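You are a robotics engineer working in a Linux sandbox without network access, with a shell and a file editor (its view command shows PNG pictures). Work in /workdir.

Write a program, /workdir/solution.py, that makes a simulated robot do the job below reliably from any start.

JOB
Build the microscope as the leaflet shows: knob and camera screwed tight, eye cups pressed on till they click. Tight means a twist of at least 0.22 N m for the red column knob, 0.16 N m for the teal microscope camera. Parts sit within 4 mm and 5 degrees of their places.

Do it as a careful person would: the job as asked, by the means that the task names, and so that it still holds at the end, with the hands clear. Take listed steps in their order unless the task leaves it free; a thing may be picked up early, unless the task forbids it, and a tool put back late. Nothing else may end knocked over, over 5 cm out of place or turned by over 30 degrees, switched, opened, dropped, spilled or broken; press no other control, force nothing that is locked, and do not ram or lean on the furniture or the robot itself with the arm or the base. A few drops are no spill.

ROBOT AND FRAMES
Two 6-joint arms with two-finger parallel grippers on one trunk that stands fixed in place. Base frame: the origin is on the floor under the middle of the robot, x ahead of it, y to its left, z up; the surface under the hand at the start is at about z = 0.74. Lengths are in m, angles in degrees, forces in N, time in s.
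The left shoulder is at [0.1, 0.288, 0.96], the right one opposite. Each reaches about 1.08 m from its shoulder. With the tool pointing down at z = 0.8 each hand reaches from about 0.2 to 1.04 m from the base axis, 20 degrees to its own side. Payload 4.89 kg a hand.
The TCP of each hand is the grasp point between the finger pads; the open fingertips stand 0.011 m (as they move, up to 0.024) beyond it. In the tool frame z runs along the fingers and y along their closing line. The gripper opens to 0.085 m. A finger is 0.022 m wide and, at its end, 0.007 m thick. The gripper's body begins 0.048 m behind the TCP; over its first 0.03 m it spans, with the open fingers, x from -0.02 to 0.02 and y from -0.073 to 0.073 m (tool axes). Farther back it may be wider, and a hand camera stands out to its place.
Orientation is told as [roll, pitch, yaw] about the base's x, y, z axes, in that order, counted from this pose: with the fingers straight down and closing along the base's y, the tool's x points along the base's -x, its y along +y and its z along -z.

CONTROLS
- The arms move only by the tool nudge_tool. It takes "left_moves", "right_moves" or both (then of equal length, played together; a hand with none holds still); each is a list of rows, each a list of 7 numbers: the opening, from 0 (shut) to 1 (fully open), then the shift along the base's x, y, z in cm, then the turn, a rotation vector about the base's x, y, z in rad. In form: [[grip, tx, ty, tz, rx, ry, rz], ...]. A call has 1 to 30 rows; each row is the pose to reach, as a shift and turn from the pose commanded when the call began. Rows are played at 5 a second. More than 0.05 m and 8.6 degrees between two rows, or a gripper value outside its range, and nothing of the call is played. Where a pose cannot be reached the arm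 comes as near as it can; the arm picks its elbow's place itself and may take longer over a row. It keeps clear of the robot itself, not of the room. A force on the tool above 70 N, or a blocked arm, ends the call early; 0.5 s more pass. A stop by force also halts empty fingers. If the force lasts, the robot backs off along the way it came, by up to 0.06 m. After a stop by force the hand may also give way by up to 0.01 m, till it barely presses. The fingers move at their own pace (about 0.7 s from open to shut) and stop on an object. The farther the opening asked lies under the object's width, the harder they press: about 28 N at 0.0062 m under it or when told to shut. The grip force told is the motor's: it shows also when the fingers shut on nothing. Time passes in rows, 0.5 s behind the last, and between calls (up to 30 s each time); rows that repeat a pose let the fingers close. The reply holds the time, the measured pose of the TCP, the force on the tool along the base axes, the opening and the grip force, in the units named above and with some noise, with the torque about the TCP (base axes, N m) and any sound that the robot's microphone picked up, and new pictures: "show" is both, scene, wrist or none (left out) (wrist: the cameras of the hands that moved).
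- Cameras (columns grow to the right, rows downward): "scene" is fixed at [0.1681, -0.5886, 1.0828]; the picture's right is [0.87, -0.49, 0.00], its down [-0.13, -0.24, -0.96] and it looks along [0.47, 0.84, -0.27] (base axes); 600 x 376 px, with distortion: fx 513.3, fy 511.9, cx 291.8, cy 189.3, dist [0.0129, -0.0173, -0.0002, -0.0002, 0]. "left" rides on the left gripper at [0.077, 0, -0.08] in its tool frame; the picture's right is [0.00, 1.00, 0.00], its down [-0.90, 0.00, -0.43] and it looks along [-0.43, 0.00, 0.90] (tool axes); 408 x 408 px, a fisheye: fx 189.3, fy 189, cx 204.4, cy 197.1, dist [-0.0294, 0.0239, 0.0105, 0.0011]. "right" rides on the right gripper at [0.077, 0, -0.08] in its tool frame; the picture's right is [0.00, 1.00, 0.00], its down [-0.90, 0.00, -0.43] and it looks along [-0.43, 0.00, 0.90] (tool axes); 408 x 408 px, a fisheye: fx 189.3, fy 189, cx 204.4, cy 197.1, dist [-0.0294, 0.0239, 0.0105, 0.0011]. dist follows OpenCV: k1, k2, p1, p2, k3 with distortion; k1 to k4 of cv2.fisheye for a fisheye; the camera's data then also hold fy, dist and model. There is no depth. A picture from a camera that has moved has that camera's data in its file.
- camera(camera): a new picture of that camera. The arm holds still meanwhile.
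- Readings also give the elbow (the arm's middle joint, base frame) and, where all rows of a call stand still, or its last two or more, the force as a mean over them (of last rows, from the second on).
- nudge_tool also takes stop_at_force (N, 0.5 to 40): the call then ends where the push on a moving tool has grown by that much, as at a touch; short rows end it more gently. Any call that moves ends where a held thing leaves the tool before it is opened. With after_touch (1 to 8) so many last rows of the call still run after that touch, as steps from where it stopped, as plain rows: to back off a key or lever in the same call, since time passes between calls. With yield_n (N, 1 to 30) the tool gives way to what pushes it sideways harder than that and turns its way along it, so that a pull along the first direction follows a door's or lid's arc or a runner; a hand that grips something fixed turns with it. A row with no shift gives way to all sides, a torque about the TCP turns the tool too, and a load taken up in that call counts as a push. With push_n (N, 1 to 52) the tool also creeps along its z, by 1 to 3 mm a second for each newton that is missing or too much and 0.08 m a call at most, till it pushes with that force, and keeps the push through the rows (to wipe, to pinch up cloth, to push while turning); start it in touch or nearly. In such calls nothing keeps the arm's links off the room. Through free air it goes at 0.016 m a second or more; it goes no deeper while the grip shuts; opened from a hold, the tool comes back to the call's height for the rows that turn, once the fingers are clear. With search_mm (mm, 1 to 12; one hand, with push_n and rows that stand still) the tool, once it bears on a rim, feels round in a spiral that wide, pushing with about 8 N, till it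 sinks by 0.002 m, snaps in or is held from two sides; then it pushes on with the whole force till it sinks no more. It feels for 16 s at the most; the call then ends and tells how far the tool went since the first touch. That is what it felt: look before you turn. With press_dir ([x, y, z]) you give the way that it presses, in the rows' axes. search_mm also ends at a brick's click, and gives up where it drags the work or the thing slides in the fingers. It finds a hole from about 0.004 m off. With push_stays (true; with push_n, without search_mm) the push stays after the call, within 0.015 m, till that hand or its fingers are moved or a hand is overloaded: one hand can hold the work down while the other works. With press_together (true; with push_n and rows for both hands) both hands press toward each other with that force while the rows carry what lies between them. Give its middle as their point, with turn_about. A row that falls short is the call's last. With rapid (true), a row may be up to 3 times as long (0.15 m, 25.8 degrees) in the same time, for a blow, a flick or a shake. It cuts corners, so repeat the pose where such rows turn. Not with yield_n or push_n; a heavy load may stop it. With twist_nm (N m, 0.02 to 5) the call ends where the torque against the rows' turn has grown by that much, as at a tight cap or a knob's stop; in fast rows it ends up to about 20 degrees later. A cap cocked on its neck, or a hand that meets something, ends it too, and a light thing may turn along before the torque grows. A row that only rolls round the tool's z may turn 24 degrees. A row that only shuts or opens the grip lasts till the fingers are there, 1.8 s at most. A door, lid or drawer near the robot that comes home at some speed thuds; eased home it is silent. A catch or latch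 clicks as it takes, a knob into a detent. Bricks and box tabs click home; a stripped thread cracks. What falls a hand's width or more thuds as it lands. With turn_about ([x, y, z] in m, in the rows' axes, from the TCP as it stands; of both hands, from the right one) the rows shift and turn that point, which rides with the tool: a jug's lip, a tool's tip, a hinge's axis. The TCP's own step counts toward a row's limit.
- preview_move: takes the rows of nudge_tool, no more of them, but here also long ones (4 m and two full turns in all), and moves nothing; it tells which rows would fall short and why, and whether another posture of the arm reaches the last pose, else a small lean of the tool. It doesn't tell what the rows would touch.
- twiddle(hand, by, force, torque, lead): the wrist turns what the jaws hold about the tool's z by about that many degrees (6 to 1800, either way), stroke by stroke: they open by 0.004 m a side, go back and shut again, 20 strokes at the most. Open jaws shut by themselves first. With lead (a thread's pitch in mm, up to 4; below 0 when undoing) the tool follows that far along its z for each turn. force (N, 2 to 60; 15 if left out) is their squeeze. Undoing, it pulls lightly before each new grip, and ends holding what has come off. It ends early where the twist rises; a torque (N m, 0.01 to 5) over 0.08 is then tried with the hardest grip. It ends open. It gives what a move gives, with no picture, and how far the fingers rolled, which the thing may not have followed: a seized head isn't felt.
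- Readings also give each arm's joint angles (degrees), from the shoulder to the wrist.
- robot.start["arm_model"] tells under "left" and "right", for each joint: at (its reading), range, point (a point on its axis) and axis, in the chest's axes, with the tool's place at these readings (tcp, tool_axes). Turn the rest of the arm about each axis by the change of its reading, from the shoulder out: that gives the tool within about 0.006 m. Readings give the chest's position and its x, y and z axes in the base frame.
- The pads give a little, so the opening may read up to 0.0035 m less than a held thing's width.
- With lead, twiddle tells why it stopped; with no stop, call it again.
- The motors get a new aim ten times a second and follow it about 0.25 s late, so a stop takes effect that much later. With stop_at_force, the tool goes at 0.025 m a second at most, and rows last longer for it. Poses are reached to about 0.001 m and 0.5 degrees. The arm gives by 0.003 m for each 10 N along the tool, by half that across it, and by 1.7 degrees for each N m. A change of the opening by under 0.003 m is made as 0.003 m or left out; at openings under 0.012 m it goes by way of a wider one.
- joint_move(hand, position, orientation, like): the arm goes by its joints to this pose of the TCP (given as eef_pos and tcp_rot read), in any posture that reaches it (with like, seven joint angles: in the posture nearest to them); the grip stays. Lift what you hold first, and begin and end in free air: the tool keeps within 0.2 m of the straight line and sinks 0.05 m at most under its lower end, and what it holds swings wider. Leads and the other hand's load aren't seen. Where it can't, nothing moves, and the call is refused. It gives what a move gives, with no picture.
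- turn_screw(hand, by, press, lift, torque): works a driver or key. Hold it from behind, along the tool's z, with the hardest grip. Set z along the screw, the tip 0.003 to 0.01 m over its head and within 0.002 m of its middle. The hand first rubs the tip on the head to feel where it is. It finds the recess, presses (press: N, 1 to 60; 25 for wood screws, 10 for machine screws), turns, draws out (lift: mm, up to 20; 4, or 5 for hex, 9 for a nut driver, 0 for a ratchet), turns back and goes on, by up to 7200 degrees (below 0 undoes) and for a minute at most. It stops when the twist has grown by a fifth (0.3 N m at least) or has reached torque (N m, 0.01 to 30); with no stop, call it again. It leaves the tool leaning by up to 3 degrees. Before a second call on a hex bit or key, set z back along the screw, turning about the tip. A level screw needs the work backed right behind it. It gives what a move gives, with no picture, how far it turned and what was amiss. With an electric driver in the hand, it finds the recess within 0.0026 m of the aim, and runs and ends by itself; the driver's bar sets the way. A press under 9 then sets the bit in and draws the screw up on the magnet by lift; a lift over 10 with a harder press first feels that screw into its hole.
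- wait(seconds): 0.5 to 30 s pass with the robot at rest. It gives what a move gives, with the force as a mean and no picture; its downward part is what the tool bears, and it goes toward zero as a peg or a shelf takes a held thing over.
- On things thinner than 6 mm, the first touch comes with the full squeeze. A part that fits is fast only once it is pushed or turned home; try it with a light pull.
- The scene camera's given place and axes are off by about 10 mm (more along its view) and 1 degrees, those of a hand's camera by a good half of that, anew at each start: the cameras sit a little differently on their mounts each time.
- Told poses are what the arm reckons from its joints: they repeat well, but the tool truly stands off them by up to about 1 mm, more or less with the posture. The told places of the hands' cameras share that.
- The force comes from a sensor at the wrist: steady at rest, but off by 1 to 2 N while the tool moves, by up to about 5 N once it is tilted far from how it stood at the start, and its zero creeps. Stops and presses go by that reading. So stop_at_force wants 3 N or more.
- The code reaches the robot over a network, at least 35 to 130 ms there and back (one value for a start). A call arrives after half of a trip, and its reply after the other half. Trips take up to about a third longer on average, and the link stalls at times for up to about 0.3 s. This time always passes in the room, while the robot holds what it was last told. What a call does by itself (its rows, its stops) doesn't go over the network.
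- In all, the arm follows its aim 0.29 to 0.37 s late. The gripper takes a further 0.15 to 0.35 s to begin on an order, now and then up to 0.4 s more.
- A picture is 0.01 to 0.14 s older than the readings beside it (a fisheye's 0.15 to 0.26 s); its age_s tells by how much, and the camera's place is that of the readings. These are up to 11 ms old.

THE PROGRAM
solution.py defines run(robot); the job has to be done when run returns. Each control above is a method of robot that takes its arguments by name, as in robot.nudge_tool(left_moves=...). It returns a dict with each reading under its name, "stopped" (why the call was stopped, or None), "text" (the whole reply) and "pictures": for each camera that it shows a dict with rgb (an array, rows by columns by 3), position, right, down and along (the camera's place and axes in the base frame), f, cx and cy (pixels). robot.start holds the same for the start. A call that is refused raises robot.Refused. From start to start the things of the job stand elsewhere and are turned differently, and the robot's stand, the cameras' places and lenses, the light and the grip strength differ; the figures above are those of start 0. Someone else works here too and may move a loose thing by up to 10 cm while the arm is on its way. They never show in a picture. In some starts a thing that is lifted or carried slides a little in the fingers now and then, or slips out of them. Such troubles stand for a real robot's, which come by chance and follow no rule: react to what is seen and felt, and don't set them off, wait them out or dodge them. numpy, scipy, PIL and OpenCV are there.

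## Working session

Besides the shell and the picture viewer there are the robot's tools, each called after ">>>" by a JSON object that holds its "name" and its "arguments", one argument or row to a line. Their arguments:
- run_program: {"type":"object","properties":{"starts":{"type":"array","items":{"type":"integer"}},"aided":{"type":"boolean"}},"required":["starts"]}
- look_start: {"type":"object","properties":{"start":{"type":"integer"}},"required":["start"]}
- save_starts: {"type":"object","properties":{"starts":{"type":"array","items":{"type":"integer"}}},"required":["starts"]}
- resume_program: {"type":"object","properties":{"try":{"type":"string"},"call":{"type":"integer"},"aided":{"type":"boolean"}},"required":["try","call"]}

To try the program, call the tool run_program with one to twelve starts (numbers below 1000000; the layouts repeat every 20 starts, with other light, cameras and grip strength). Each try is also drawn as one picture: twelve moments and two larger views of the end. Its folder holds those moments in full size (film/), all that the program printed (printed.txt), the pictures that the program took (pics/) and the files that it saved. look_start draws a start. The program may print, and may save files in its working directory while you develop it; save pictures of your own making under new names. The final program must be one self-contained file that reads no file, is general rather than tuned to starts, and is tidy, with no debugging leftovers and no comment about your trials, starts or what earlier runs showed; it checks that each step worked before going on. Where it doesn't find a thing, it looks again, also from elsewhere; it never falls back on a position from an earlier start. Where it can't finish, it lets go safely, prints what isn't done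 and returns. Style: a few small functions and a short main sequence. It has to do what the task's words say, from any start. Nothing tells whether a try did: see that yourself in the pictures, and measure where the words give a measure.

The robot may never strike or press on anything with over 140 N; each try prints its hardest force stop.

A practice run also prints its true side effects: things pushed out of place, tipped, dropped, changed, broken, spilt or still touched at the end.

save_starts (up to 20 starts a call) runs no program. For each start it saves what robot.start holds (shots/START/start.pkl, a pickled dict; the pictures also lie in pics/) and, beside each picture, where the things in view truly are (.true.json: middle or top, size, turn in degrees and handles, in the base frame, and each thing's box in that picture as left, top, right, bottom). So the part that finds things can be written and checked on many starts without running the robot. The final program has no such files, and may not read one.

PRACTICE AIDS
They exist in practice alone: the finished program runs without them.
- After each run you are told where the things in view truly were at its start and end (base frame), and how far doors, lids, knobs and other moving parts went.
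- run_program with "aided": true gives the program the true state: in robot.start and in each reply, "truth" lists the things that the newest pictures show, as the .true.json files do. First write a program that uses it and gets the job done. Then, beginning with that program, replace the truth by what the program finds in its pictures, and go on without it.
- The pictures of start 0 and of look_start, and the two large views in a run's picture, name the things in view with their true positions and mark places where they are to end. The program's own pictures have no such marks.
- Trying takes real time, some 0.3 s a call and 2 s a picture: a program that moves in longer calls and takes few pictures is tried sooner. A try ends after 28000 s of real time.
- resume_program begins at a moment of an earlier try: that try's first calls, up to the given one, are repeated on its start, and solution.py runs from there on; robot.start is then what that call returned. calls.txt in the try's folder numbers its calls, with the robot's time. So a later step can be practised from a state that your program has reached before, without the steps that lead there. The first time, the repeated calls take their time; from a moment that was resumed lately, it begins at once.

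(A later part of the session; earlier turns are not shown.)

```bash
cd /workdir && wc -l src/*.py && cat mk.py && cat src/m1_geo.py src/m1b_parts.py
```

```text
   21 src/d_cam.py
   22 src/d_common.py
   62 src/d_drop.py
   30 src/d_exp.py
   12 src/d_main.py
   20 src/d_room.py
   51 src/d_survey.py
   69 src/dev.py
  119 src/m1_geo.py
   52 src/m1b_parts.py
   73 src/m2_view.py
  180 src/m2b_fit.py
  191 src/m2c_find.py
  144 src/m3_arm.py
  212 src/m4_world.py
  213 src/m5_plan.py
  366 src/m6_task.py
   24 src/m7_main.py
 1861 total
"""python mk.py [last|final] [rundir:call ...] [main=file]"""
import sys,base64,re,os
M=sorted(f[:-3] for f in os.listdir('/workdir/src') if re.match(r'm\d.*\.py$',f))
M.sort(key=lambda m:m.split('_')[0])
src=''.join(open(f'/workdir/src/{m}.py').read() for m in M)
a=[x for x in sys.argv[1:] if '=' not in x];kw=dict(x.split('=') for x in sys.argv[1:] if '=' in x)
clean=''.join(l for l in src.splitlines(True) if not l.rstrip().endswith('#D'))
open('/workdir/sol.py','w').write(clean)
if a and a[0]=='final':
    open('/workdir/solution.py','w').write(clean);sys.exit()
last=int(a[0]) if a else 17
res=[]
for x in a[1:]:
    run,call=x.split(':')
    t=[float(l.split()[1]) for l in open(f'/workdir/runs/{run}/log.txt') if l.split()[:1]==[call] and 'CHECKPOINT' in l][0]
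    res.append((t,int(call),base64.b64encode(open(f'/workdir/runs/{run}/state_{call}.pkl','rb').read())))
open('/workdir/solution.py','w').write(src+open('/workdir/src/dev.py').read()+f'LAST={last}\nRESUME={res!r}\n'+open(f"/workdir/src/{kw.get('main','d_main')}.py").read())
"""Build the microscope of the leaflet. Lengths are in mm, angles in degrees, poses are 4 x 4 matrices."""
import contextlib
import functools
import itertools
from collections import namedtuple

import cv2
import numpy as np
from numpy.linalg import inv, norm
from scipy.optimize import least_squares
from scipy.spatial import ConvexHull
from scipy.spatial.transform import Rotation

TABLE = 740.0
SAME = np.eye(4)
DOWN = np.diag([-1.0, 1, -1, 1])


class Trouble(Exception):
    """Something did not work out, but may at another attempt."""


class Defeat(Exception):
    """The job cannot be finished."""


# ---------------------------------------------------------------- poses and solids

def shift(x=0, y=0, z=0):
    pose = np.eye(4)
    pose[:3, 3] = x, y, z
    return pose


def turn(axis, degrees):
    i, j = {"x": (1, 2), "y": (2, 0), "z": (0, 1)}[axis]
    pose = np.eye(4)
    pose[i, i] = pose[j, j] = np.cos(np.radians(degrees))
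    pose[j, i] = np.sin(np.radians(degrees))
    pose[i, j] = -pose[j, i]
    return pose


def motion(six):
    """The pose of a shift and a rotation vector."""
    pose = shift(*six[:3])
    pose[:3, :3] = Rotation.from_rotvec(six[3:], degrees=True).as_matrix()
    return pose


def difference(start, end):
    """The shift and the rotation vector from one pose to another, in the base's axes."""
    rotation = Rotation.from_matrix(end[:3, :3] @ start[:3, :3].T)
    return np.r_[end[:3, 3] - start[:3, 3], rotation.as_rotvec(degrees=True)]


def slant(pose):
    """The angle between a pose's z and the vertical."""
    return np.degrees(np.arccos(np.clip(pose[2, 2], -1, 1)))


def apply(pose, points):
    return points @ pose[:3, :3].T + pose[:3, 3]


def rect(width, depth, radius=0.0, x=0.0, y=0.0):
    return x, y, width / 2, depth / 2, radius


def disc(diameter, x=0.0, y=0.0):
    return rect(diameter, diameter, diameter / 2, x, y)


Prism = namedtuple("Prism", "outline bottom top colour holes at bevel", defaults=((), SAME, 0.0))


def outline_distance(outline, points):
    x, y, a, b, r = outline
    u, v = np.abs(points[..., 0] - x) - a + r, np.abs(points[..., 1] - y) - b + r
    return np.hypot(np.maximum(u, 0), np.maximum(v, 0)) + np.minimum(np.maximum(u, v), 0) - r


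def distance(shape, points):
    """The signed distance of points from a list of prisms."""
    nearest = np.inf
    for prism in shape:
        local = apply(inv(prism.at), points)
        side = outline_distance(prism.outline, local)
        for hole in prism.holes:
            side = np.maximum(side, -outline_distance(hole, local))
        end = np.maximum(prism.bottom - local[..., 2], local[..., 2] - prism.top)
        outside = np.hypot(np.maximum(side, 0), np.maximum(end, 0))
        nearest = np.minimum(nearest, outside + np.minimum(np.maximum(side, end), 0))
    return nearest


def rim(outline, step):
    """Points round an outline, and their outward normals."""
    x, y, a, b, r = outline
    points, normals = [], []
    for normal in np.array([[1.0, 0], [0, 1], [-1, 0], [0, -1]]):
        tangent = np.array([-normal[1], normal[0]])
        half = abs(tangent @ [a, b]) - r
        along = spread(-half, half, step)
        points.append(normal * [a, b] + np.outer(along, tangent))
        normals.append(np.tile(normal, (len(along), 1)))
        arc = spread(0, r * np.pi / 2, step) / max(r, 1e-9)
        normals.append(np.outer(np.cos(arc), normal) + np.outer(np.sin(arc), tangent))
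        points.append((normal + tangent) * [a - r, b - r] + r * normals[-1])
    return np.vstack(points) + [x, y], np.vstack(normals)


def spread(low, high, step):
    count = int((high - low) / step + 0.5)
    return low + (np.arange(count) + 0.5) / max(count, 1) * (high - low)


def at_height(points, z):
    return np.c_[points, np.full(len(points), z)]


# ---------------------------------------------------------------- the parts, each with z = 0 at its foot

def pair(make):
    return [make(1), make(-1)]


def side_knobs(diameter, y, z, inner, outer):
    return pair(lambda s: Prism(disc(diameter), inner, outer, "black", at=shift(0, y, z) @ turn("y", 90 * s), bevel=0.5))


def tube_mouth(side):
    return shift(31 * side, -28.6, 52.7) @ turn("x", 30)


SHAPES = {
    "base": [Prism(rect(170.2, 220.2, 14.7), 0, 18, "grey", bevel=1), Prism(rect(49.5, 49.5, 2, 0, 75), 18, 48, "grey"),
             Prism(rect(24.6, 24.6, 0.5, 0, 75), 48, 187.6, "metal"), Prism(disc(5.7, 0, 75), 187.6, 200, "metal"),
             *pair(lambda s: Prism(disc(5.4, 50 * s, -35), 18, 35, "metal"))],
    "heat pad": [Prism(rect(119.7, 49.9, 3.5), 0, 8, "white", pair(lambda s: disc(6.2, 50 * s)))],
    "board holder": [Prism(rect(119.4, 49.7, 3), 0, 11.8, "blue",
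                           pair(lambda s: disc(6.4, 50 * s)) + pair(lambda s: rect(16.7, 40.8, 0, 28 * s)))],
    "jaw": [Prism(rect(15.5, 39.7), 0, 19, "beige"), Prism(rect(9.9, 39.7), 19, 24.8, "beige")],
    "long spacer": [Prism(rect(35.8, 35.8, 3), 0, 40, "black", [rect(25.7, 25.7)])],
    "short spacer": [Prism(rect(35.8, 35.8, 3), 0, 22, "black", [rect(25.7, 25.7)])],
    "ring light": [Prism(rect(39.6, 39.6, 3, 0, 63), 0, 27.8, "black", [rect(25.4, 25.4, 0, 0, 63)]),
                   Prism(disc(72, 0, -47), 0, 11.3, "black", [disc(46.2, 0, -47)]),
                   Prism(rect(28.2, 64, 0, 0, 17), 0, 9, "black"), Prism(disc(8, 0, 14.7), 9, 9.1, "red")],
    "focus arm": [Prism(rect(55.8, 164, 4), 0, 18, "white", [rect(44.7, 48.7, 0, 0, -50), rect(25.5, 25.5, 0, 0, 60)]),
                  Prism(rect(44, 73.8, 4, 0, 45), 18, 50, "white", [rect(25.5, 25.5, 0, 0, 60)]),
                  *side_knobs(28.6, 26, 34, 22, 36.3)],
    "knob": [Prism(disc(33.5), 0, 16.5, "red", bevel=0.5)],
    "zoom body": [Prism(rect(52, 56, 3), 33, 74.3, "white", bevel=0.7), Prism(rect(35.8, 39.7), 74.3, 84, "metal"),
                  Prism(rect(43.6, 47.6), 14.3, 33, "black"), Prism(disc(36.3), 0, 14.3, "black"),
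                  *side_knobs(24.6, 0, 54.3, 26, 34.6), *pair(lambda s: Prism(disc(14, 9 * s), 84, 84.1, "glass"))],
    "head": [Prism(rect(55.7, 63.9, 3, 0, 7.2), 0, 28.5, "white"),
             Prism(disc(29.6, 0, 23.3), 28.5, 52, "black", [disc(25, 0, 23.3)]),
             *pair(lambda s: Prism(disc(29.6), -23.7, 0, "black", [disc(25)], tube_mouth(s))),
             *pair(lambda s: Prism(disc(34), -36, -23.7, "white", (), tube_mouth(s)))],
    "eyepiece": [Prism(disc(22.4), 0, 20, "metal"), Prism(disc(29.7), 20, 39.5, "black"),
                 Prism(disc(30), 33.7, 35.9, "metal"), Prism(disc(25.8), 39.5, 48.5, "black"),
                 Prism(disc(18), 48.5, 48.6, "glass")],
    "eye cup": [Prism(disc(33.8), 0, 14.8, "black", [disc(27.4)])],
    "adapter": [Prism(disc(22.5), 0, 20.5, "metal"), Prism(disc(30.3), 20.5, 37.3, "metal"),
                Prism(disc(22.7), 37.3, 43, "metal"), Prism(disc(15.6), 43, 43.1, "glass")],
    "camera": [Prism(rect(37.5, 37.5, 2), 6, 38, "teal", bevel=0.6), Prism(disc(31), 0, 6, "black")],
    "socket": [Prism(rect(14.5, 5), 38, 38.1, "black")],
    "leaflet": [Prism(rect(421, 190), 0, 2, "white"),
                Prism(rect(421, 2), 0, 335, "white", at=shift(0, -94) @ turn("x", -28.6))],
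    "power supply": [Prism(rect(106, 180, 3), 0, 138, "slate")],
}
```

```bash
cd /workdir && cat src/m2_view.py src/m2b_fit.py
```

```text
# ---------------------------------------------------------------- pictures

CAMERA = shift(77, 0, -80) @ turn("y", -25.45) @ turn("z", 90)


class View:
    """A picture of a hand's fisheye camera; its place follows the arm's calibration."""

    def __init__(self, arm, picture):
        self.arm, self.tool, self.width, self.lens, self.rgb = arm, arm.pose, arm.width, picture, picture["rgb"]
        self.smooth = cv2.GaussianBlur(self.rgb.astype(np.float32), (0, 0), 0.6) + 1

    @property
    def pose(self):
        return self.tool @ CAMERA @ motion(self.arm.mount)

    def bend(self, angle):
        return angle * np.polyval([*self.lens["dist"][::-1], 1], angle * angle)

    def project(self, points):
        local = apply(inv(self.pose), points)
        radius = np.hypot(local[..., 0], local[..., 1]) + 1e-9
        flat = local[..., :2] * (self.bend(np.arctan2(radius, local[..., 2])) / radius)[..., None]
        return flat * [self.lens["f"], self.lens["fy"]] + [self.lens["cx"], self.lens["cy"]]

    def rays(self, pixels):
        """Directions of pixels, in the camera's axes."""
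        flat = (pixels - [self.lens["cx"], self.lens["cy"]]) / [self.lens["f"], self.lens["fy"]]
        radius, angles = norm(flat, axis=-1, keepdims=True) + 1e-9, np.linspace(0, 1.6, 2000)
        angle = np.interp(radius, self.bend(angles), angles)
        return np.concatenate([flat / radius * np.sin(angle), np.cos(angle)], -1)

    def open_area(self):
        """The pixels that show neither the lens's rim nor the hand itself."""
        rays = self.rays(np.indices(self.rgb.shape[1::-1]).T).astype(np.float32)
        hand = hand_balls(self.width)
        centres = apply(inv(self.pose) @ self.tool, hand[:, :3])
        area = (rays[..., 2] > 0.46) & (rays[..., 1] < 0.75)
        for centre, radius in zip(centres, hand[:, 3] + 1.5):
            if norm(centre) > radius + 35:
                area &= rays @ centre.astype(np.float32) < np.sqrt(centre @ centre - radius ** 2)
        return area


def sample(image, pixels, how=cv2.INTER_LINEAR):
    return cv2.remap(image, pixels.astype(np.float32), None, how)


def calibrate(arm, views):
    """Find how the camera sits on the hand, from the features that its pictures share."""
    sift, features, matches = cv2.SIFT_create(1500, contrastThreshold=0.02, enable_precise_upscale=True), [], []
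    for view in views:
        grey = cv2.cvtColor(view.rgb, cv2.COLOR_RGB2GRAY)
        points, codes = sift.detectAndCompute(grey, cv2.erode(view.open_area.astype(np.uint8), np.ones((9, 9))))
        features.append((view, view.rays(np.array([point.pt for point in points])), codes))
    for (one, rays1, codes1), (two, rays2, codes2) in itertools.combinations(features, 2):
        best = [a for a, b in cv2.BFMatcher().knnMatch(codes1, codes2, k=2) if a.distance < 0.7 * b.distance]
        matches.append((one, rays1[[m.queryIdx for m in best]], two, rays2[[m.trainIdx for m in best]]))

    def errors(mount):
        arm.mount, gaps = mount, [mount / [8, 8, 12, 0.6, 0.6, 0.6] / 3]
        for one, rays1, two, rays2 in matches:
            a, b, line = rays1 @ one.pose[:3, :3].T, rays2 @ two.pose[:3, :3].T, two.pose[:3, 3] - one.pose[:3, 3]
            scale = np.hypot(norm(np.cross(a, line), axis=1), norm(np.cross(b, line), axis=1))
            gaps.append(one.lens["f"] * (np.cross(a, b) @ line) / scale)
        return np.concatenate(gaps)

    for scale in (3, 1, 0.4):
        arm.mount = least_squares(errors, arm.mount, loss="cauchy", f_scale=scale).x
    return errors(arm.mount)


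# ---------------------------------------------------------------- fitting shapes to edges

class Thing:
    def __init__(self, name, pose, shape=None):
        self.name, self.pose, self.shape, self.missing = name, pose, shape or SHAPES[name], False
        self.points = rim_points(self.shape, 8)
        self.radius = norm(self.points, axis=1).max()


def rim_points(shape, step):
    return np.vstack([apply(p.at, at_height(rim(p.outline, step)[0], z))
                      for p in shape for z in (p.bottom, (p.bottom + p.top) / 2, p.top)])


def edges(shape, eye, step):
    """Points and directions of a shape's rims, and of its contours as seen from the eye."""
    points, tangents = [], []
    for prism in shape:
        local, found = apply(inv(prism.at), eye), []
        for outline, bevel in [(prism.outline, prism.bevel)] + [(hole, 0) for hole in prism.holes]:
            ring, normals = rim(outline, step)
            for z in {prism.bottom + bevel, prism.top - bevel}:
                found.append((at_height(ring - bevel * normals, z), at_height(normals @ [[0, 1], [-1, 0]], 0)))
        x, y, a, b, r = prism.outline
        heights = spread(prism.bottom, prism.top, step)
        for corner, side in itertools.product(np.array([[1, 1], [1, -1], [-1, 1], [-1, -1]]), (1, -1)):
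            centre = corner * [a - r, b - r] + [x, y]
            sight = local[:2] - centre
            angle = np.arctan2(sight[1], sight[0]) + side * np.arccos(min(1, r / norm(sight)))
            normal = np.array([np.cos(angle), np.sin(angle)])
            if (normal * corner > 0).all() and norm(sight) > r:
                found.append((np.c_[np.tile(centre + r * normal, (len(heights), 1)), heights],
                              np.tile([0, 0, 1.0], (len(heights), 1))))
        points += [apply(prism.at, p) for p, _ in found]
        tangents += [t @ prism.at[:3, :3].T for _, t in found]
    return np.vstack(points), np.vstack(tangents)


def crossing(outline, eye, rays, grow):
    """Where rays enter and leave an outline."""
    x, y, a, b, r = outline
    angles = np.arange(24) * np.pi / 12
    normals = np.c_[np.cos(angles), np.sin(angles)]
    speed = rays[:, :2] @ normals.T + 1e-12
    at = (np.abs(normals) @ [a - r, b - r] + r + grow + normals @ ([x, y] - eye[:2])) / speed
    return np.where(speed < 0, at, -np.inf).max(1), np.where(speed > 0, at, np.inf).min(1)


def hidden(thing, eye, points, grow):
    """Which points lie behind a thing that is grown by so much."""
    covered = np.zeros(len(points), bool)
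    sights, centre = points - eye, thing.pose[:3, 3] - eye
    near = np.flatnonzero(norm(np.cross(sights, centre), axis=1) < (thing.radius + 5) * norm(sights, axis=1))
    for prism in thing.shape if len(near) else ():
        back, more = inv(thing.pose @ prism.at), grow - prism.bevel
        origin, rays = apply(back, eye), sights[near] @ back[:3, :3].T + 1e-12
        ends = (np.array([[prism.bottom - more], [prism.top + more]]) - origin[2]) / rays[:, 2]
        enter, leave = crossing(prism.outline, origin, rays, more)
        enter, leave = np.maximum(enter, ends.min(0)).clip(0), np.minimum(leave, ends.max(0)).clip(None, 1)
        hit = (enter < leave) & (prism.top - prism.bottom + 2 * more > 0)
        for hole in prism.holes:
            first, last = crossing(hole, origin, rays, -more)
            hit &= (first > enter) | (last < leave)
        covered[near] |= hit
    return covered


def seek(image, pixels, normals, reach):
    """The offset and the strength of the edge next to each pixel, along its normal."""
    steps = np.arange(-reach - 1, reach + 1.1, 0.5)
    lines = pixels[:, None] + normals[:, None] * steps[:, None]
    profile = sum(sample(image, lines + k * (normals @ [[0, 1], [-1, 0]])[:, None], cv2.INTER_CUBIC) for k in (-1, 0, 1))
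    slope = norm(profile[:, 2:] - profile[:, :-2], axis=2) / 3
    before, middle, after, steps = slope[:, :-2], slope[:, 1:-1], slope[:, 2:], steps[2:-2]
    merit = middle * (middle >= before) * (middle > after) * np.exp(-(steps / reach) ** 2)
    best = np.arange(len(pixels)), merit.argmax(1)
    bend = np.minimum(before - 2 * middle + after, -1e-6)[best]
    found = merit[best] > 0
    return found * (steps[best[1]] + 0.25 * (before - after)[best] / bend), found * middle[best]


Marks = namedtuple("Marks", "view thing points pixels normals weights")

# The share of the expected edge points that pictures bear out, and their number.
Match = namedtuple("Match", "share count")


def measure(view, thing, others, reach):
    """Pair the visible edges of a thing with edges in a picture."""
    eye = view.pose[:3, 3]
    grain = norm(eye - thing.pose[:3, 3]) / view.lens["f"]
    points, tangents = edges(thing.shape, apply(inv(thing.pose), eye), max(1.5, 2.5 * grain))
    places = apply(thing.pose, points)
    seen = sample(view.open_area.astype(np.uint8), view.project(places)[None], cv2.INTER_NEAREST)[0] > 0
    for other in others:
        seen[seen] = ~hidden(other, eye, places[seen], -0.4 if other is thing else 1.0)
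    if seen.sum() < 8:
        return None
    pixels = view.project(places[seen])
    normals = (view.project(apply(thing.pose, points + 0.1 * tangents)[seen]) - pixels) @ [[0, 1], [-1, 0]]
    normals /= norm(normals, axis=1, keepdims=True) + 1e-9
    offsets, strengths = seek(view.smooth, pixels, normals, reach)
    return Marks(view, thing, points[seen], pixels + normals * offsets[:, None], normals, ((strengths - 3) / 12).clip(0, 1))


def misfit(marks):
    return ((marks.view.project(apply(marks.thing.pose, marks.points)) - marks.pixels) * marks.normals).sum(1)


def fit(pairs, others, assign, spreads, reaches):
    """Adjust the numbers that assign() takes till the things match their views."""
    values, spreads = np.zeros(len(spreads)), np.array(spreads, float)
    for reach in reaches:
        assign(values)
        marks = list(filter(None, (measure(view, thing, others, reach) for view, thing in pairs)))
        if not marks:
            return Match(0.0, 0.0)
        weights, slopes = np.concatenate([m.weights for m in marks]), []
        for nudge in np.vstack([np.diag(spreads) * 1e-3, 0 * spreads]):
            assign(values + nudge)
            slopes.append(np.concatenate([misfit(m) for m in marks]))
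        errors, step = slopes.pop(), np.zeros(len(values))
        slopes = (np.array(slopes) - errors) * 1e3
        for _ in range(8):
            trusted = slopes * weights / (1 + ((errors + step @ slopes) / (reach / 4)) ** 2) ** 2
            step = -np.linalg.solve(trusted @ slopes.T + np.eye(len(values)), trusted @ errors + values / spreads)
        values += step * spreads
    assign(values)
    borne = weights * (np.abs(errors + step @ slopes) < 0.8)
    return Match(borne.sum() / (len(borne) + 10), borne.sum())


FLAT = (10, 10, 0, 0, 0, 10)


def locate(thing, views, others, spreads=FLAT, reaches=(5, 3, 2, 1.5), about=None, riders=()):
    """Fit a thing's pose. The spreads tell how far it may shift and turn in the axes of about, or in level ones."""
    about = shift(*thing.pose[:3, 3]) if about is None else about
    free, relative = np.flatnonzero(spreads), {each: inv(about) @ each.pose for each in (thing, *riders)}

    def assign(values):
        moved = about @ motion(values @ np.eye(6)[free])
        for each, pose in relative.items():
            each.pose = moved @ pose

    return fit(list(itertools.product(views, relative)), {thing, *others}, assign, np.array(spreads)[free], reaches)


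def refit(thing, views, others, starts, *options):
    """Fit a thing from several starts, and keep the pose that most edges bear out."""
    results = []
    for thing.pose in starts:
        results.append((locate(thing, views, others, *options), thing.pose))
    match, thing.pose = max(results, key=lambda result: result[0].count)
    return match


def in_sight(view, thing, others):
    """The share of a thing that a view should show."""
    places = apply(thing.pose, thing.points)
    seen = sample(view.open_area.astype(np.uint8), view.project(places)[None], cv2.INTER_NEAREST)[0] > 0
    for other in set(others) - {thing}:
        seen[seen] = ~hidden(other, view.pose[:3, 3], places[seen], 2)
    return seen.mean()


def adjust(arm, views, things, others):
    """Fit how the camera sits on the hand, together with the places of things that stand on the bench."""
    mount, poses = arm.mount, [thing.pose for thing in things]

    def assign(values):
        arm.mount = mount + values[:6]
        for thing, pose, (x, y, yaw) in zip(things, poses, values[6:].reshape(-1, 3)):
            thing.pose = pose @ shift(x, y) @ turn("z", yaw)

    pairs = [(view, thing) for view in views for thing in others
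             if view.arm is arm and norm(view.pose[:3, 3] - thing.pose[:3, 3]) < 520]
    return fit(pairs, others, assign, [2, 2, 3, 0.2, 0.2, 0.2] + [5] * 3 * len(things), (2.5, 1.5, 1.5))
```

```bash
cd /workdir && cat src/m2c_find.py
```

```text
# ---------------------------------------------------------------- finding things by their colours

# The mean and spread of log green, log red/green and log blue/green, all counted from the bench mat's.
COLOURS = {"mat": ((0, 0, 0), (0.6, 0.08, 0.08)), "black": ((-1.2, 0.28, 0.1), (0.5, 0.25, 0.25)),
           "white": ((0.7, 0.4, 0.14), (0.45, 0.1, 0.1)), "grey": ((-0.2, 0.37, 0.22), (0.4, 0.1, 0.08)),
           "blue": ((-0.5, -0.12, 0.62), (0.7, 0.15, 0.18)), "teal": ((0, -0.08, 0.35), (0.5, 0.14, 0.12)),
           "beige": ((0.1, 0.54, -0.3), (0.5, 0.13, 0.13)), "red": ((-0.5, 1.2, 0.1), (0.6, 0.35, 0.2)),
           "glass": ((-0.6, 0.37, 0.5), (0.7, 0.12, 0.22)), "metal": ((0, 0.38, 0.18), (0.9, 0.13, 0.2)),
           "slate": ((0, 0.3, 0.3), (0.5, 0.07, 0.07))}
CELL = 3.0


def greenish(view):
    red, green, blue = view.smooth.transpose(2, 0, 1)
    return (green > 1.25 * red) & (green > 1.05 * blue) & (green > 25) & view.open_area


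def likeness(view):
    """How well each pixel matches each colour, from 0 to 255; a last channel marks the pixels that count."""
    logs = np.log(view.smooth) @ np.float32([[0, 1, 0], [1, -1, -1], [0, 0, 1]])
    logs -= np.median(logs[greenish(view)], 0)
    maps = [np.exp(-0.5 * (((logs - np.float32(mean)) / np.float32(width)) ** 2).sum(2)) for mean, width in COLOURS.values()]
    maps += [maps[0] ** 3, view.open_area]
    return np.uint8(255.4 * np.dstack(maps[1:]) * view.open_area[..., None])


def grid(xs, ys, z):
    return np.stack(np.meshgrid(xs, ys, [z], indexing="ij"), -1)[:, :, 0]


def find_bench(views):
    """The bench top's frame: at its front left corner, with x into the depth and y to the left."""
    cells = grid(np.arange(-300, 1700, 4.0), np.arange(-1700, 1200, 4.0), TABLE)
    votes, looks = np.zeros((2, *cells.shape[:2]))
    for view in views:
        pixels, weight = view.project(cells), norm(cells - view.pose[:3, 3], axis=2) ** -4
        votes += weight * sample(greenish(view).astype(np.float32), pixels)
        looks += weight * sample(view.open_area.astype(np.float32), pixels)
    mat = cv2.morphologyEx((votes > 0.5 * looks).astype(np.uint8), cv2.MORPH_OPEN, np.ones((5, 5)))
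    _, labels, sizes, _ = cv2.connectedComponentsWithStats(cv2.dilate(mat, np.ones((11, 11))))
    points = cells[(labels == 1 + sizes[1:, 4].argmax()) & (mat > 0)][:, :2]
    _, (depth, length), angle = cv2.minAreaRect(points.astype(np.float32))
    frame = turn("z", (angle + 90 * (depth > length) + 90) % 180 - 90)
    local = points @ frame[:2, :2]
    return frame @ shift(local[:, 0].min(), local[:, 1].max(), TABLE)


class Chart:
    """What some views say about the colours at each height over a patch of the bench."""

    def __init__(self, views, bench, place, half):
        self.views, self.bench, self.maps = views, bench, [likeness(view) for view in views]
        middle = apply(inv(bench), place)[:2]
        low, high = (middle - half).clip([-45, -1040], [550, -50]), (middle + half).clip([50, -950], [640, 45])
        self.cells = grid(np.arange(low[0], high[0], CELL), np.arange(low[1], high[1], CELL), 0)
        self.places, self.on_bench = apply(bench, self.cells), (self.cells[..., 0] > 0) & (self.cells[..., 1] < 0)
        self.weights = [np.float32((400 / norm(self.places - view.pose[:3, 3], axis=2)) ** 3) for view in views]
        self.layers = {}

    def layer(self, z):
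        """For each colour, for "solid" and for the "mat" behind: the log of its chance at this height, in 80ths."""
        if z not in self.layers:
            total = sum(weight[..., None] * sample(maps, view.project(self.places + [0, 0, z]))
                        for view, maps, weight in zip(self.views, self.maps, self.weights))
            *colours, mat = np.moveaxis(total[..., :-1] / (total[..., -1:] + 5), 2, 0)
            mat = np.where(self.on_bench, np.cbrt(mat), 0.5)
            chances = dict(zip([*COLOURS, "solid"], [mat, *colours, 1 - mat]))
            self.layers[z] = {name: np.pad(np.uint8(80 * np.log(1 + 20 * chance)), 100) for name, chance in chances.items()}
        return self.layers[z]

    def match(self, probes, yaw):
        """How well the probes match at each place, from 0 to 1."""
        (rows, columns), score = self.cells.shape[:2], 0
        for colour, points in probes.items():
            steps, total = np.rint(apply(turn("z", yaw), points) / CELL).astype(int) + 100, np.zeros((rows, columns), np.uint16)
            for (i, j, _), z in zip(steps, np.rint(points[:, 2] / 4)):
                total += self.layer(4 * z)[colour][i:i + rows, j:j + columns]
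            score += total / np.float32(80 * len(points))
        return np.exp(score / len(probes)) / 20

    def guesses(self, probes, others=(), period=360):
        """Likely poses of a thing that stands on the bench beside the others, with their scores, best first."""
        yaws = np.arange(0, period, min(15, 600 / norm(probes["mat"][:, :2], axis=1).max()))
        scores = np.array([self.match(probes, yaw) for yaw in yaws]) * self.on_bench
        for other in others:
            near = norm(self.places - other.pose[:3, 3], axis=2) < other.radius + 10
            filled = [prism._replace(holes=()) for prism in other.shape]
            scores[:, near] *= distance(filled, apply(inv(other.pose), self.places[near] + [0, 0, 7])) > 10
        while True:
            k, i, j = np.unravel_index(scores.argmax(), scores.shape)
            yield scores[k, i, j], self.bench @ shift(*self.cells[i, j]) @ turn("z", yaws[k])
            alike = np.abs((yaws - yaws[k] + period / 2) % period - period / 2) <= 45
            scores[alike[:, None, None] & (norm(self.cells - self.cells[i, j], axis=2) < 25)] = 0

    def find(self, name, others, rest=SAME, leaning=False):
        """How well the colours and edges of a part that lies in this way match at best, and its pose there."""
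        thing, results, starts, spreads = Thing(name, SAME), [], [rest], FLAT if rest is SAME else (10, 10, 1, 4, 4, 10)
        if leaning:
            spreads, middle = (8, 8, 8, 12, 12, 12), shift(z=apply(rest, thing.points)[:, 2].max() / 2)
            draws = np.random.default_rng(0).normal([0, 0, 6, 0, 0, 0], [5, 5, 2, 15, 15, 5], (30, 6))
            starts = [middle @ motion(draw) @ inv(middle) @ rest for draw in draws]
        guesses = self.guesses(probes_of(name, rest), others, period_of(name, rest))
        for score, place in itertools.islice(guesses, 2 if leaning else 6):
            if results and score < 0.85 * results[0][2]:
                break
            views = sorted(self.views, key=lambda view: norm(view.pose[:3, 3] - place[:3, 3]))[:7]
            match = refit(thing, views, others, [place @ start for start in starts], spreads, (4, 2.5, 1.5))
            results.append((score * match.share * match.count / (match.count + 8), thing.pose, score))
        return max(results, key=lambda result: result[0])[:2]


def turn_by_hole(view, thing):
    """The knob's faces differ by its threaded hole alone: turn its pose over if a view shows the other face."""
    x, y, z = apply(inv(thing.pose), view.pose[:3, 3])
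    if thing.name != "knob" or abs(z) < 0.7 * np.hypot(x, y) or norm([x, y, z]) > 380:
        return False
    pixels = view.project(apply(thing.pose, grid(np.arange(-9, 10), np.arange(-9, 10), 16.5 * (z > 0))))
    reds, in_view = sample(view.smooth, pixels)[..., 0], sample(view.open_area.astype(np.float32), pixels).min() > 0
    log("hole", z, np.percentile(reds, 3) / np.median(reds), in_view)  #D
    wrong = in_view and (np.percentile(reds, 3) < 0.7 * np.median(reds)) == (z > 0)
    if wrong:
        thing.pose = thing.pose @ shift(z=16.5) @ turn("x", 180)
    return wrong


FOLDS = {"heat pad": 2, "board holder": 2, "jaw": 2, "zoom body": 2, "long spacer": 4, "short spacer": 4, "camera": 4,
         "knob": 24, "eyepiece": 24, "eye cup": 24, "adapter": 24}


def period_of(name, rest):
    """The turn on the bench after which a part looks the same again."""
    return 360 // FOLDS.get(name, 1) if abs(rest[2, 2]) > 0.99 else 360


def twins(name, pose):
    """The poses in which a part looks just as in this one."""
    return [pose @ turn("z", yaw) for yaw in range(0, 360, period_of(name, SAME))]


@functools.cache
def rests(name):
    """The ways in which a part can lie on the bench, the upright one first."""
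    points = rim_points(SHAPES[name], 2)
    cloud = np.random.default_rng(0).uniform(points.min(0), points.max(0), (20000, 3))
    middle = cloud[distance(SHAPES[name], cloud) < 0].mean(0)
    rocks = np.array([(turn("z", yaw) @ turn("x", 10))[:3, 2] for yaw in range(0, 360, 30)])
    found, same = [SAME], [turn("x", 180)] * (len(SHAPES[name]) == 1)
    for face in sorted(ConvexHull(points - middle).equations.round(3).tolist(), key=lambda face: -face[3]):
        rest = motion(np.r_[0, 0, 0, Rotation.align_vectors([0, 0, -1], face[:3])[0].as_rotvec(degrees=True)])
        steady = (apply(rest, points - middle) @ rocks.T).min(0).max() < face[3] + 0.04
        if steady and all(twin[2, :3] @ rest[2, :3] < 0.96 for known in found + same for twin in twins(name, known)):
            found.append(shift(z=-face[3]) @ rest @ shift(*-middle))
    return found


def probes_of(name, rest):
    """Points on a lying part's upper faces by colour, points in it, and points round it through which the mat shows."""
    rng, faces, solid = np.random.default_rng(0), {}, []

    def gap(points):
        return distance(SHAPES[name], apply(inv(rest), points))

    for prism in (prism for prism in SHAPES[name] if min(prism.outline[2:4]) > 4.5):
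        x, y, a, b, _ = prism.outline
        inner = rng.uniform([x - a, y - b, prism.bottom], [x + a, y + b, prism.top], (600, 3))
        inner = inner[distance([prism._replace(bottom=-999, top=999, at=SAME)], inner) < -1]
        ring = rim(prism.outline, 0.5)[0]
        skin = [at_height(inner[:, :2], prism.top), at_height(inner[:, :2], prism.bottom)]
        if prism.top > prism.bottom + 4:
            skin.append(np.c_[ring, rng.uniform(prism.bottom + 1, prism.top - 1, len(ring))])
        skin = apply(rest @ prism.at, rng.permutation(np.vstack(skin)))
        top = skin[(gap(skin + [0, 0, 0.5]) > 0.4) & (gap(skin + [0, 0, 9]) > 4)][:30]
        if len(top) and prism.at is SAME:
            faces.setdefault(prism.colour, []).append(top)
        solid.append(top if prism.colour in ("metal", "glass") else apply(rest @ prism.at, inner[:30]))
    corners = apply(rest, rim_points(SHAPES[name], 8))
    low, high = corners.min(0) - 12, corners.max(0) + 12
    points = rng.uniform([low[0], low[1], -20], [high[0], high[1], min(high[2], 70)], (8000, 3)).clip([-999, -999, 0])
    beneath = np.min([gap(points * [1, 1, 0] + [0, 0, z]) for z in (1, 20, 35, 50)], 0)
    faces.update(solid=solid, mat=[points[(np.abs(gap(points) - 10) < 4) & (beneath > 6 - 0.3 * points[:, 2])]])
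    return {colour: rng.permutation(np.vstack(found))[:90 if colour == "mat" else 45] for colour, found in faces.items()}


def front_probes(name):
    """Probes for a big thing whose far side is out of sight: its rim, and the mat before it."""
    prism = SHAPES[name][0]
    ring, normals = rim(prism.outline, 12)
    return {prism.colour: at_height(ring - 5 * normals, prism.top)[ring[:, 1] < 90],
            "mat": at_height(ring + 7 * normals, 0)[ring[:, 1] < -55]}
```

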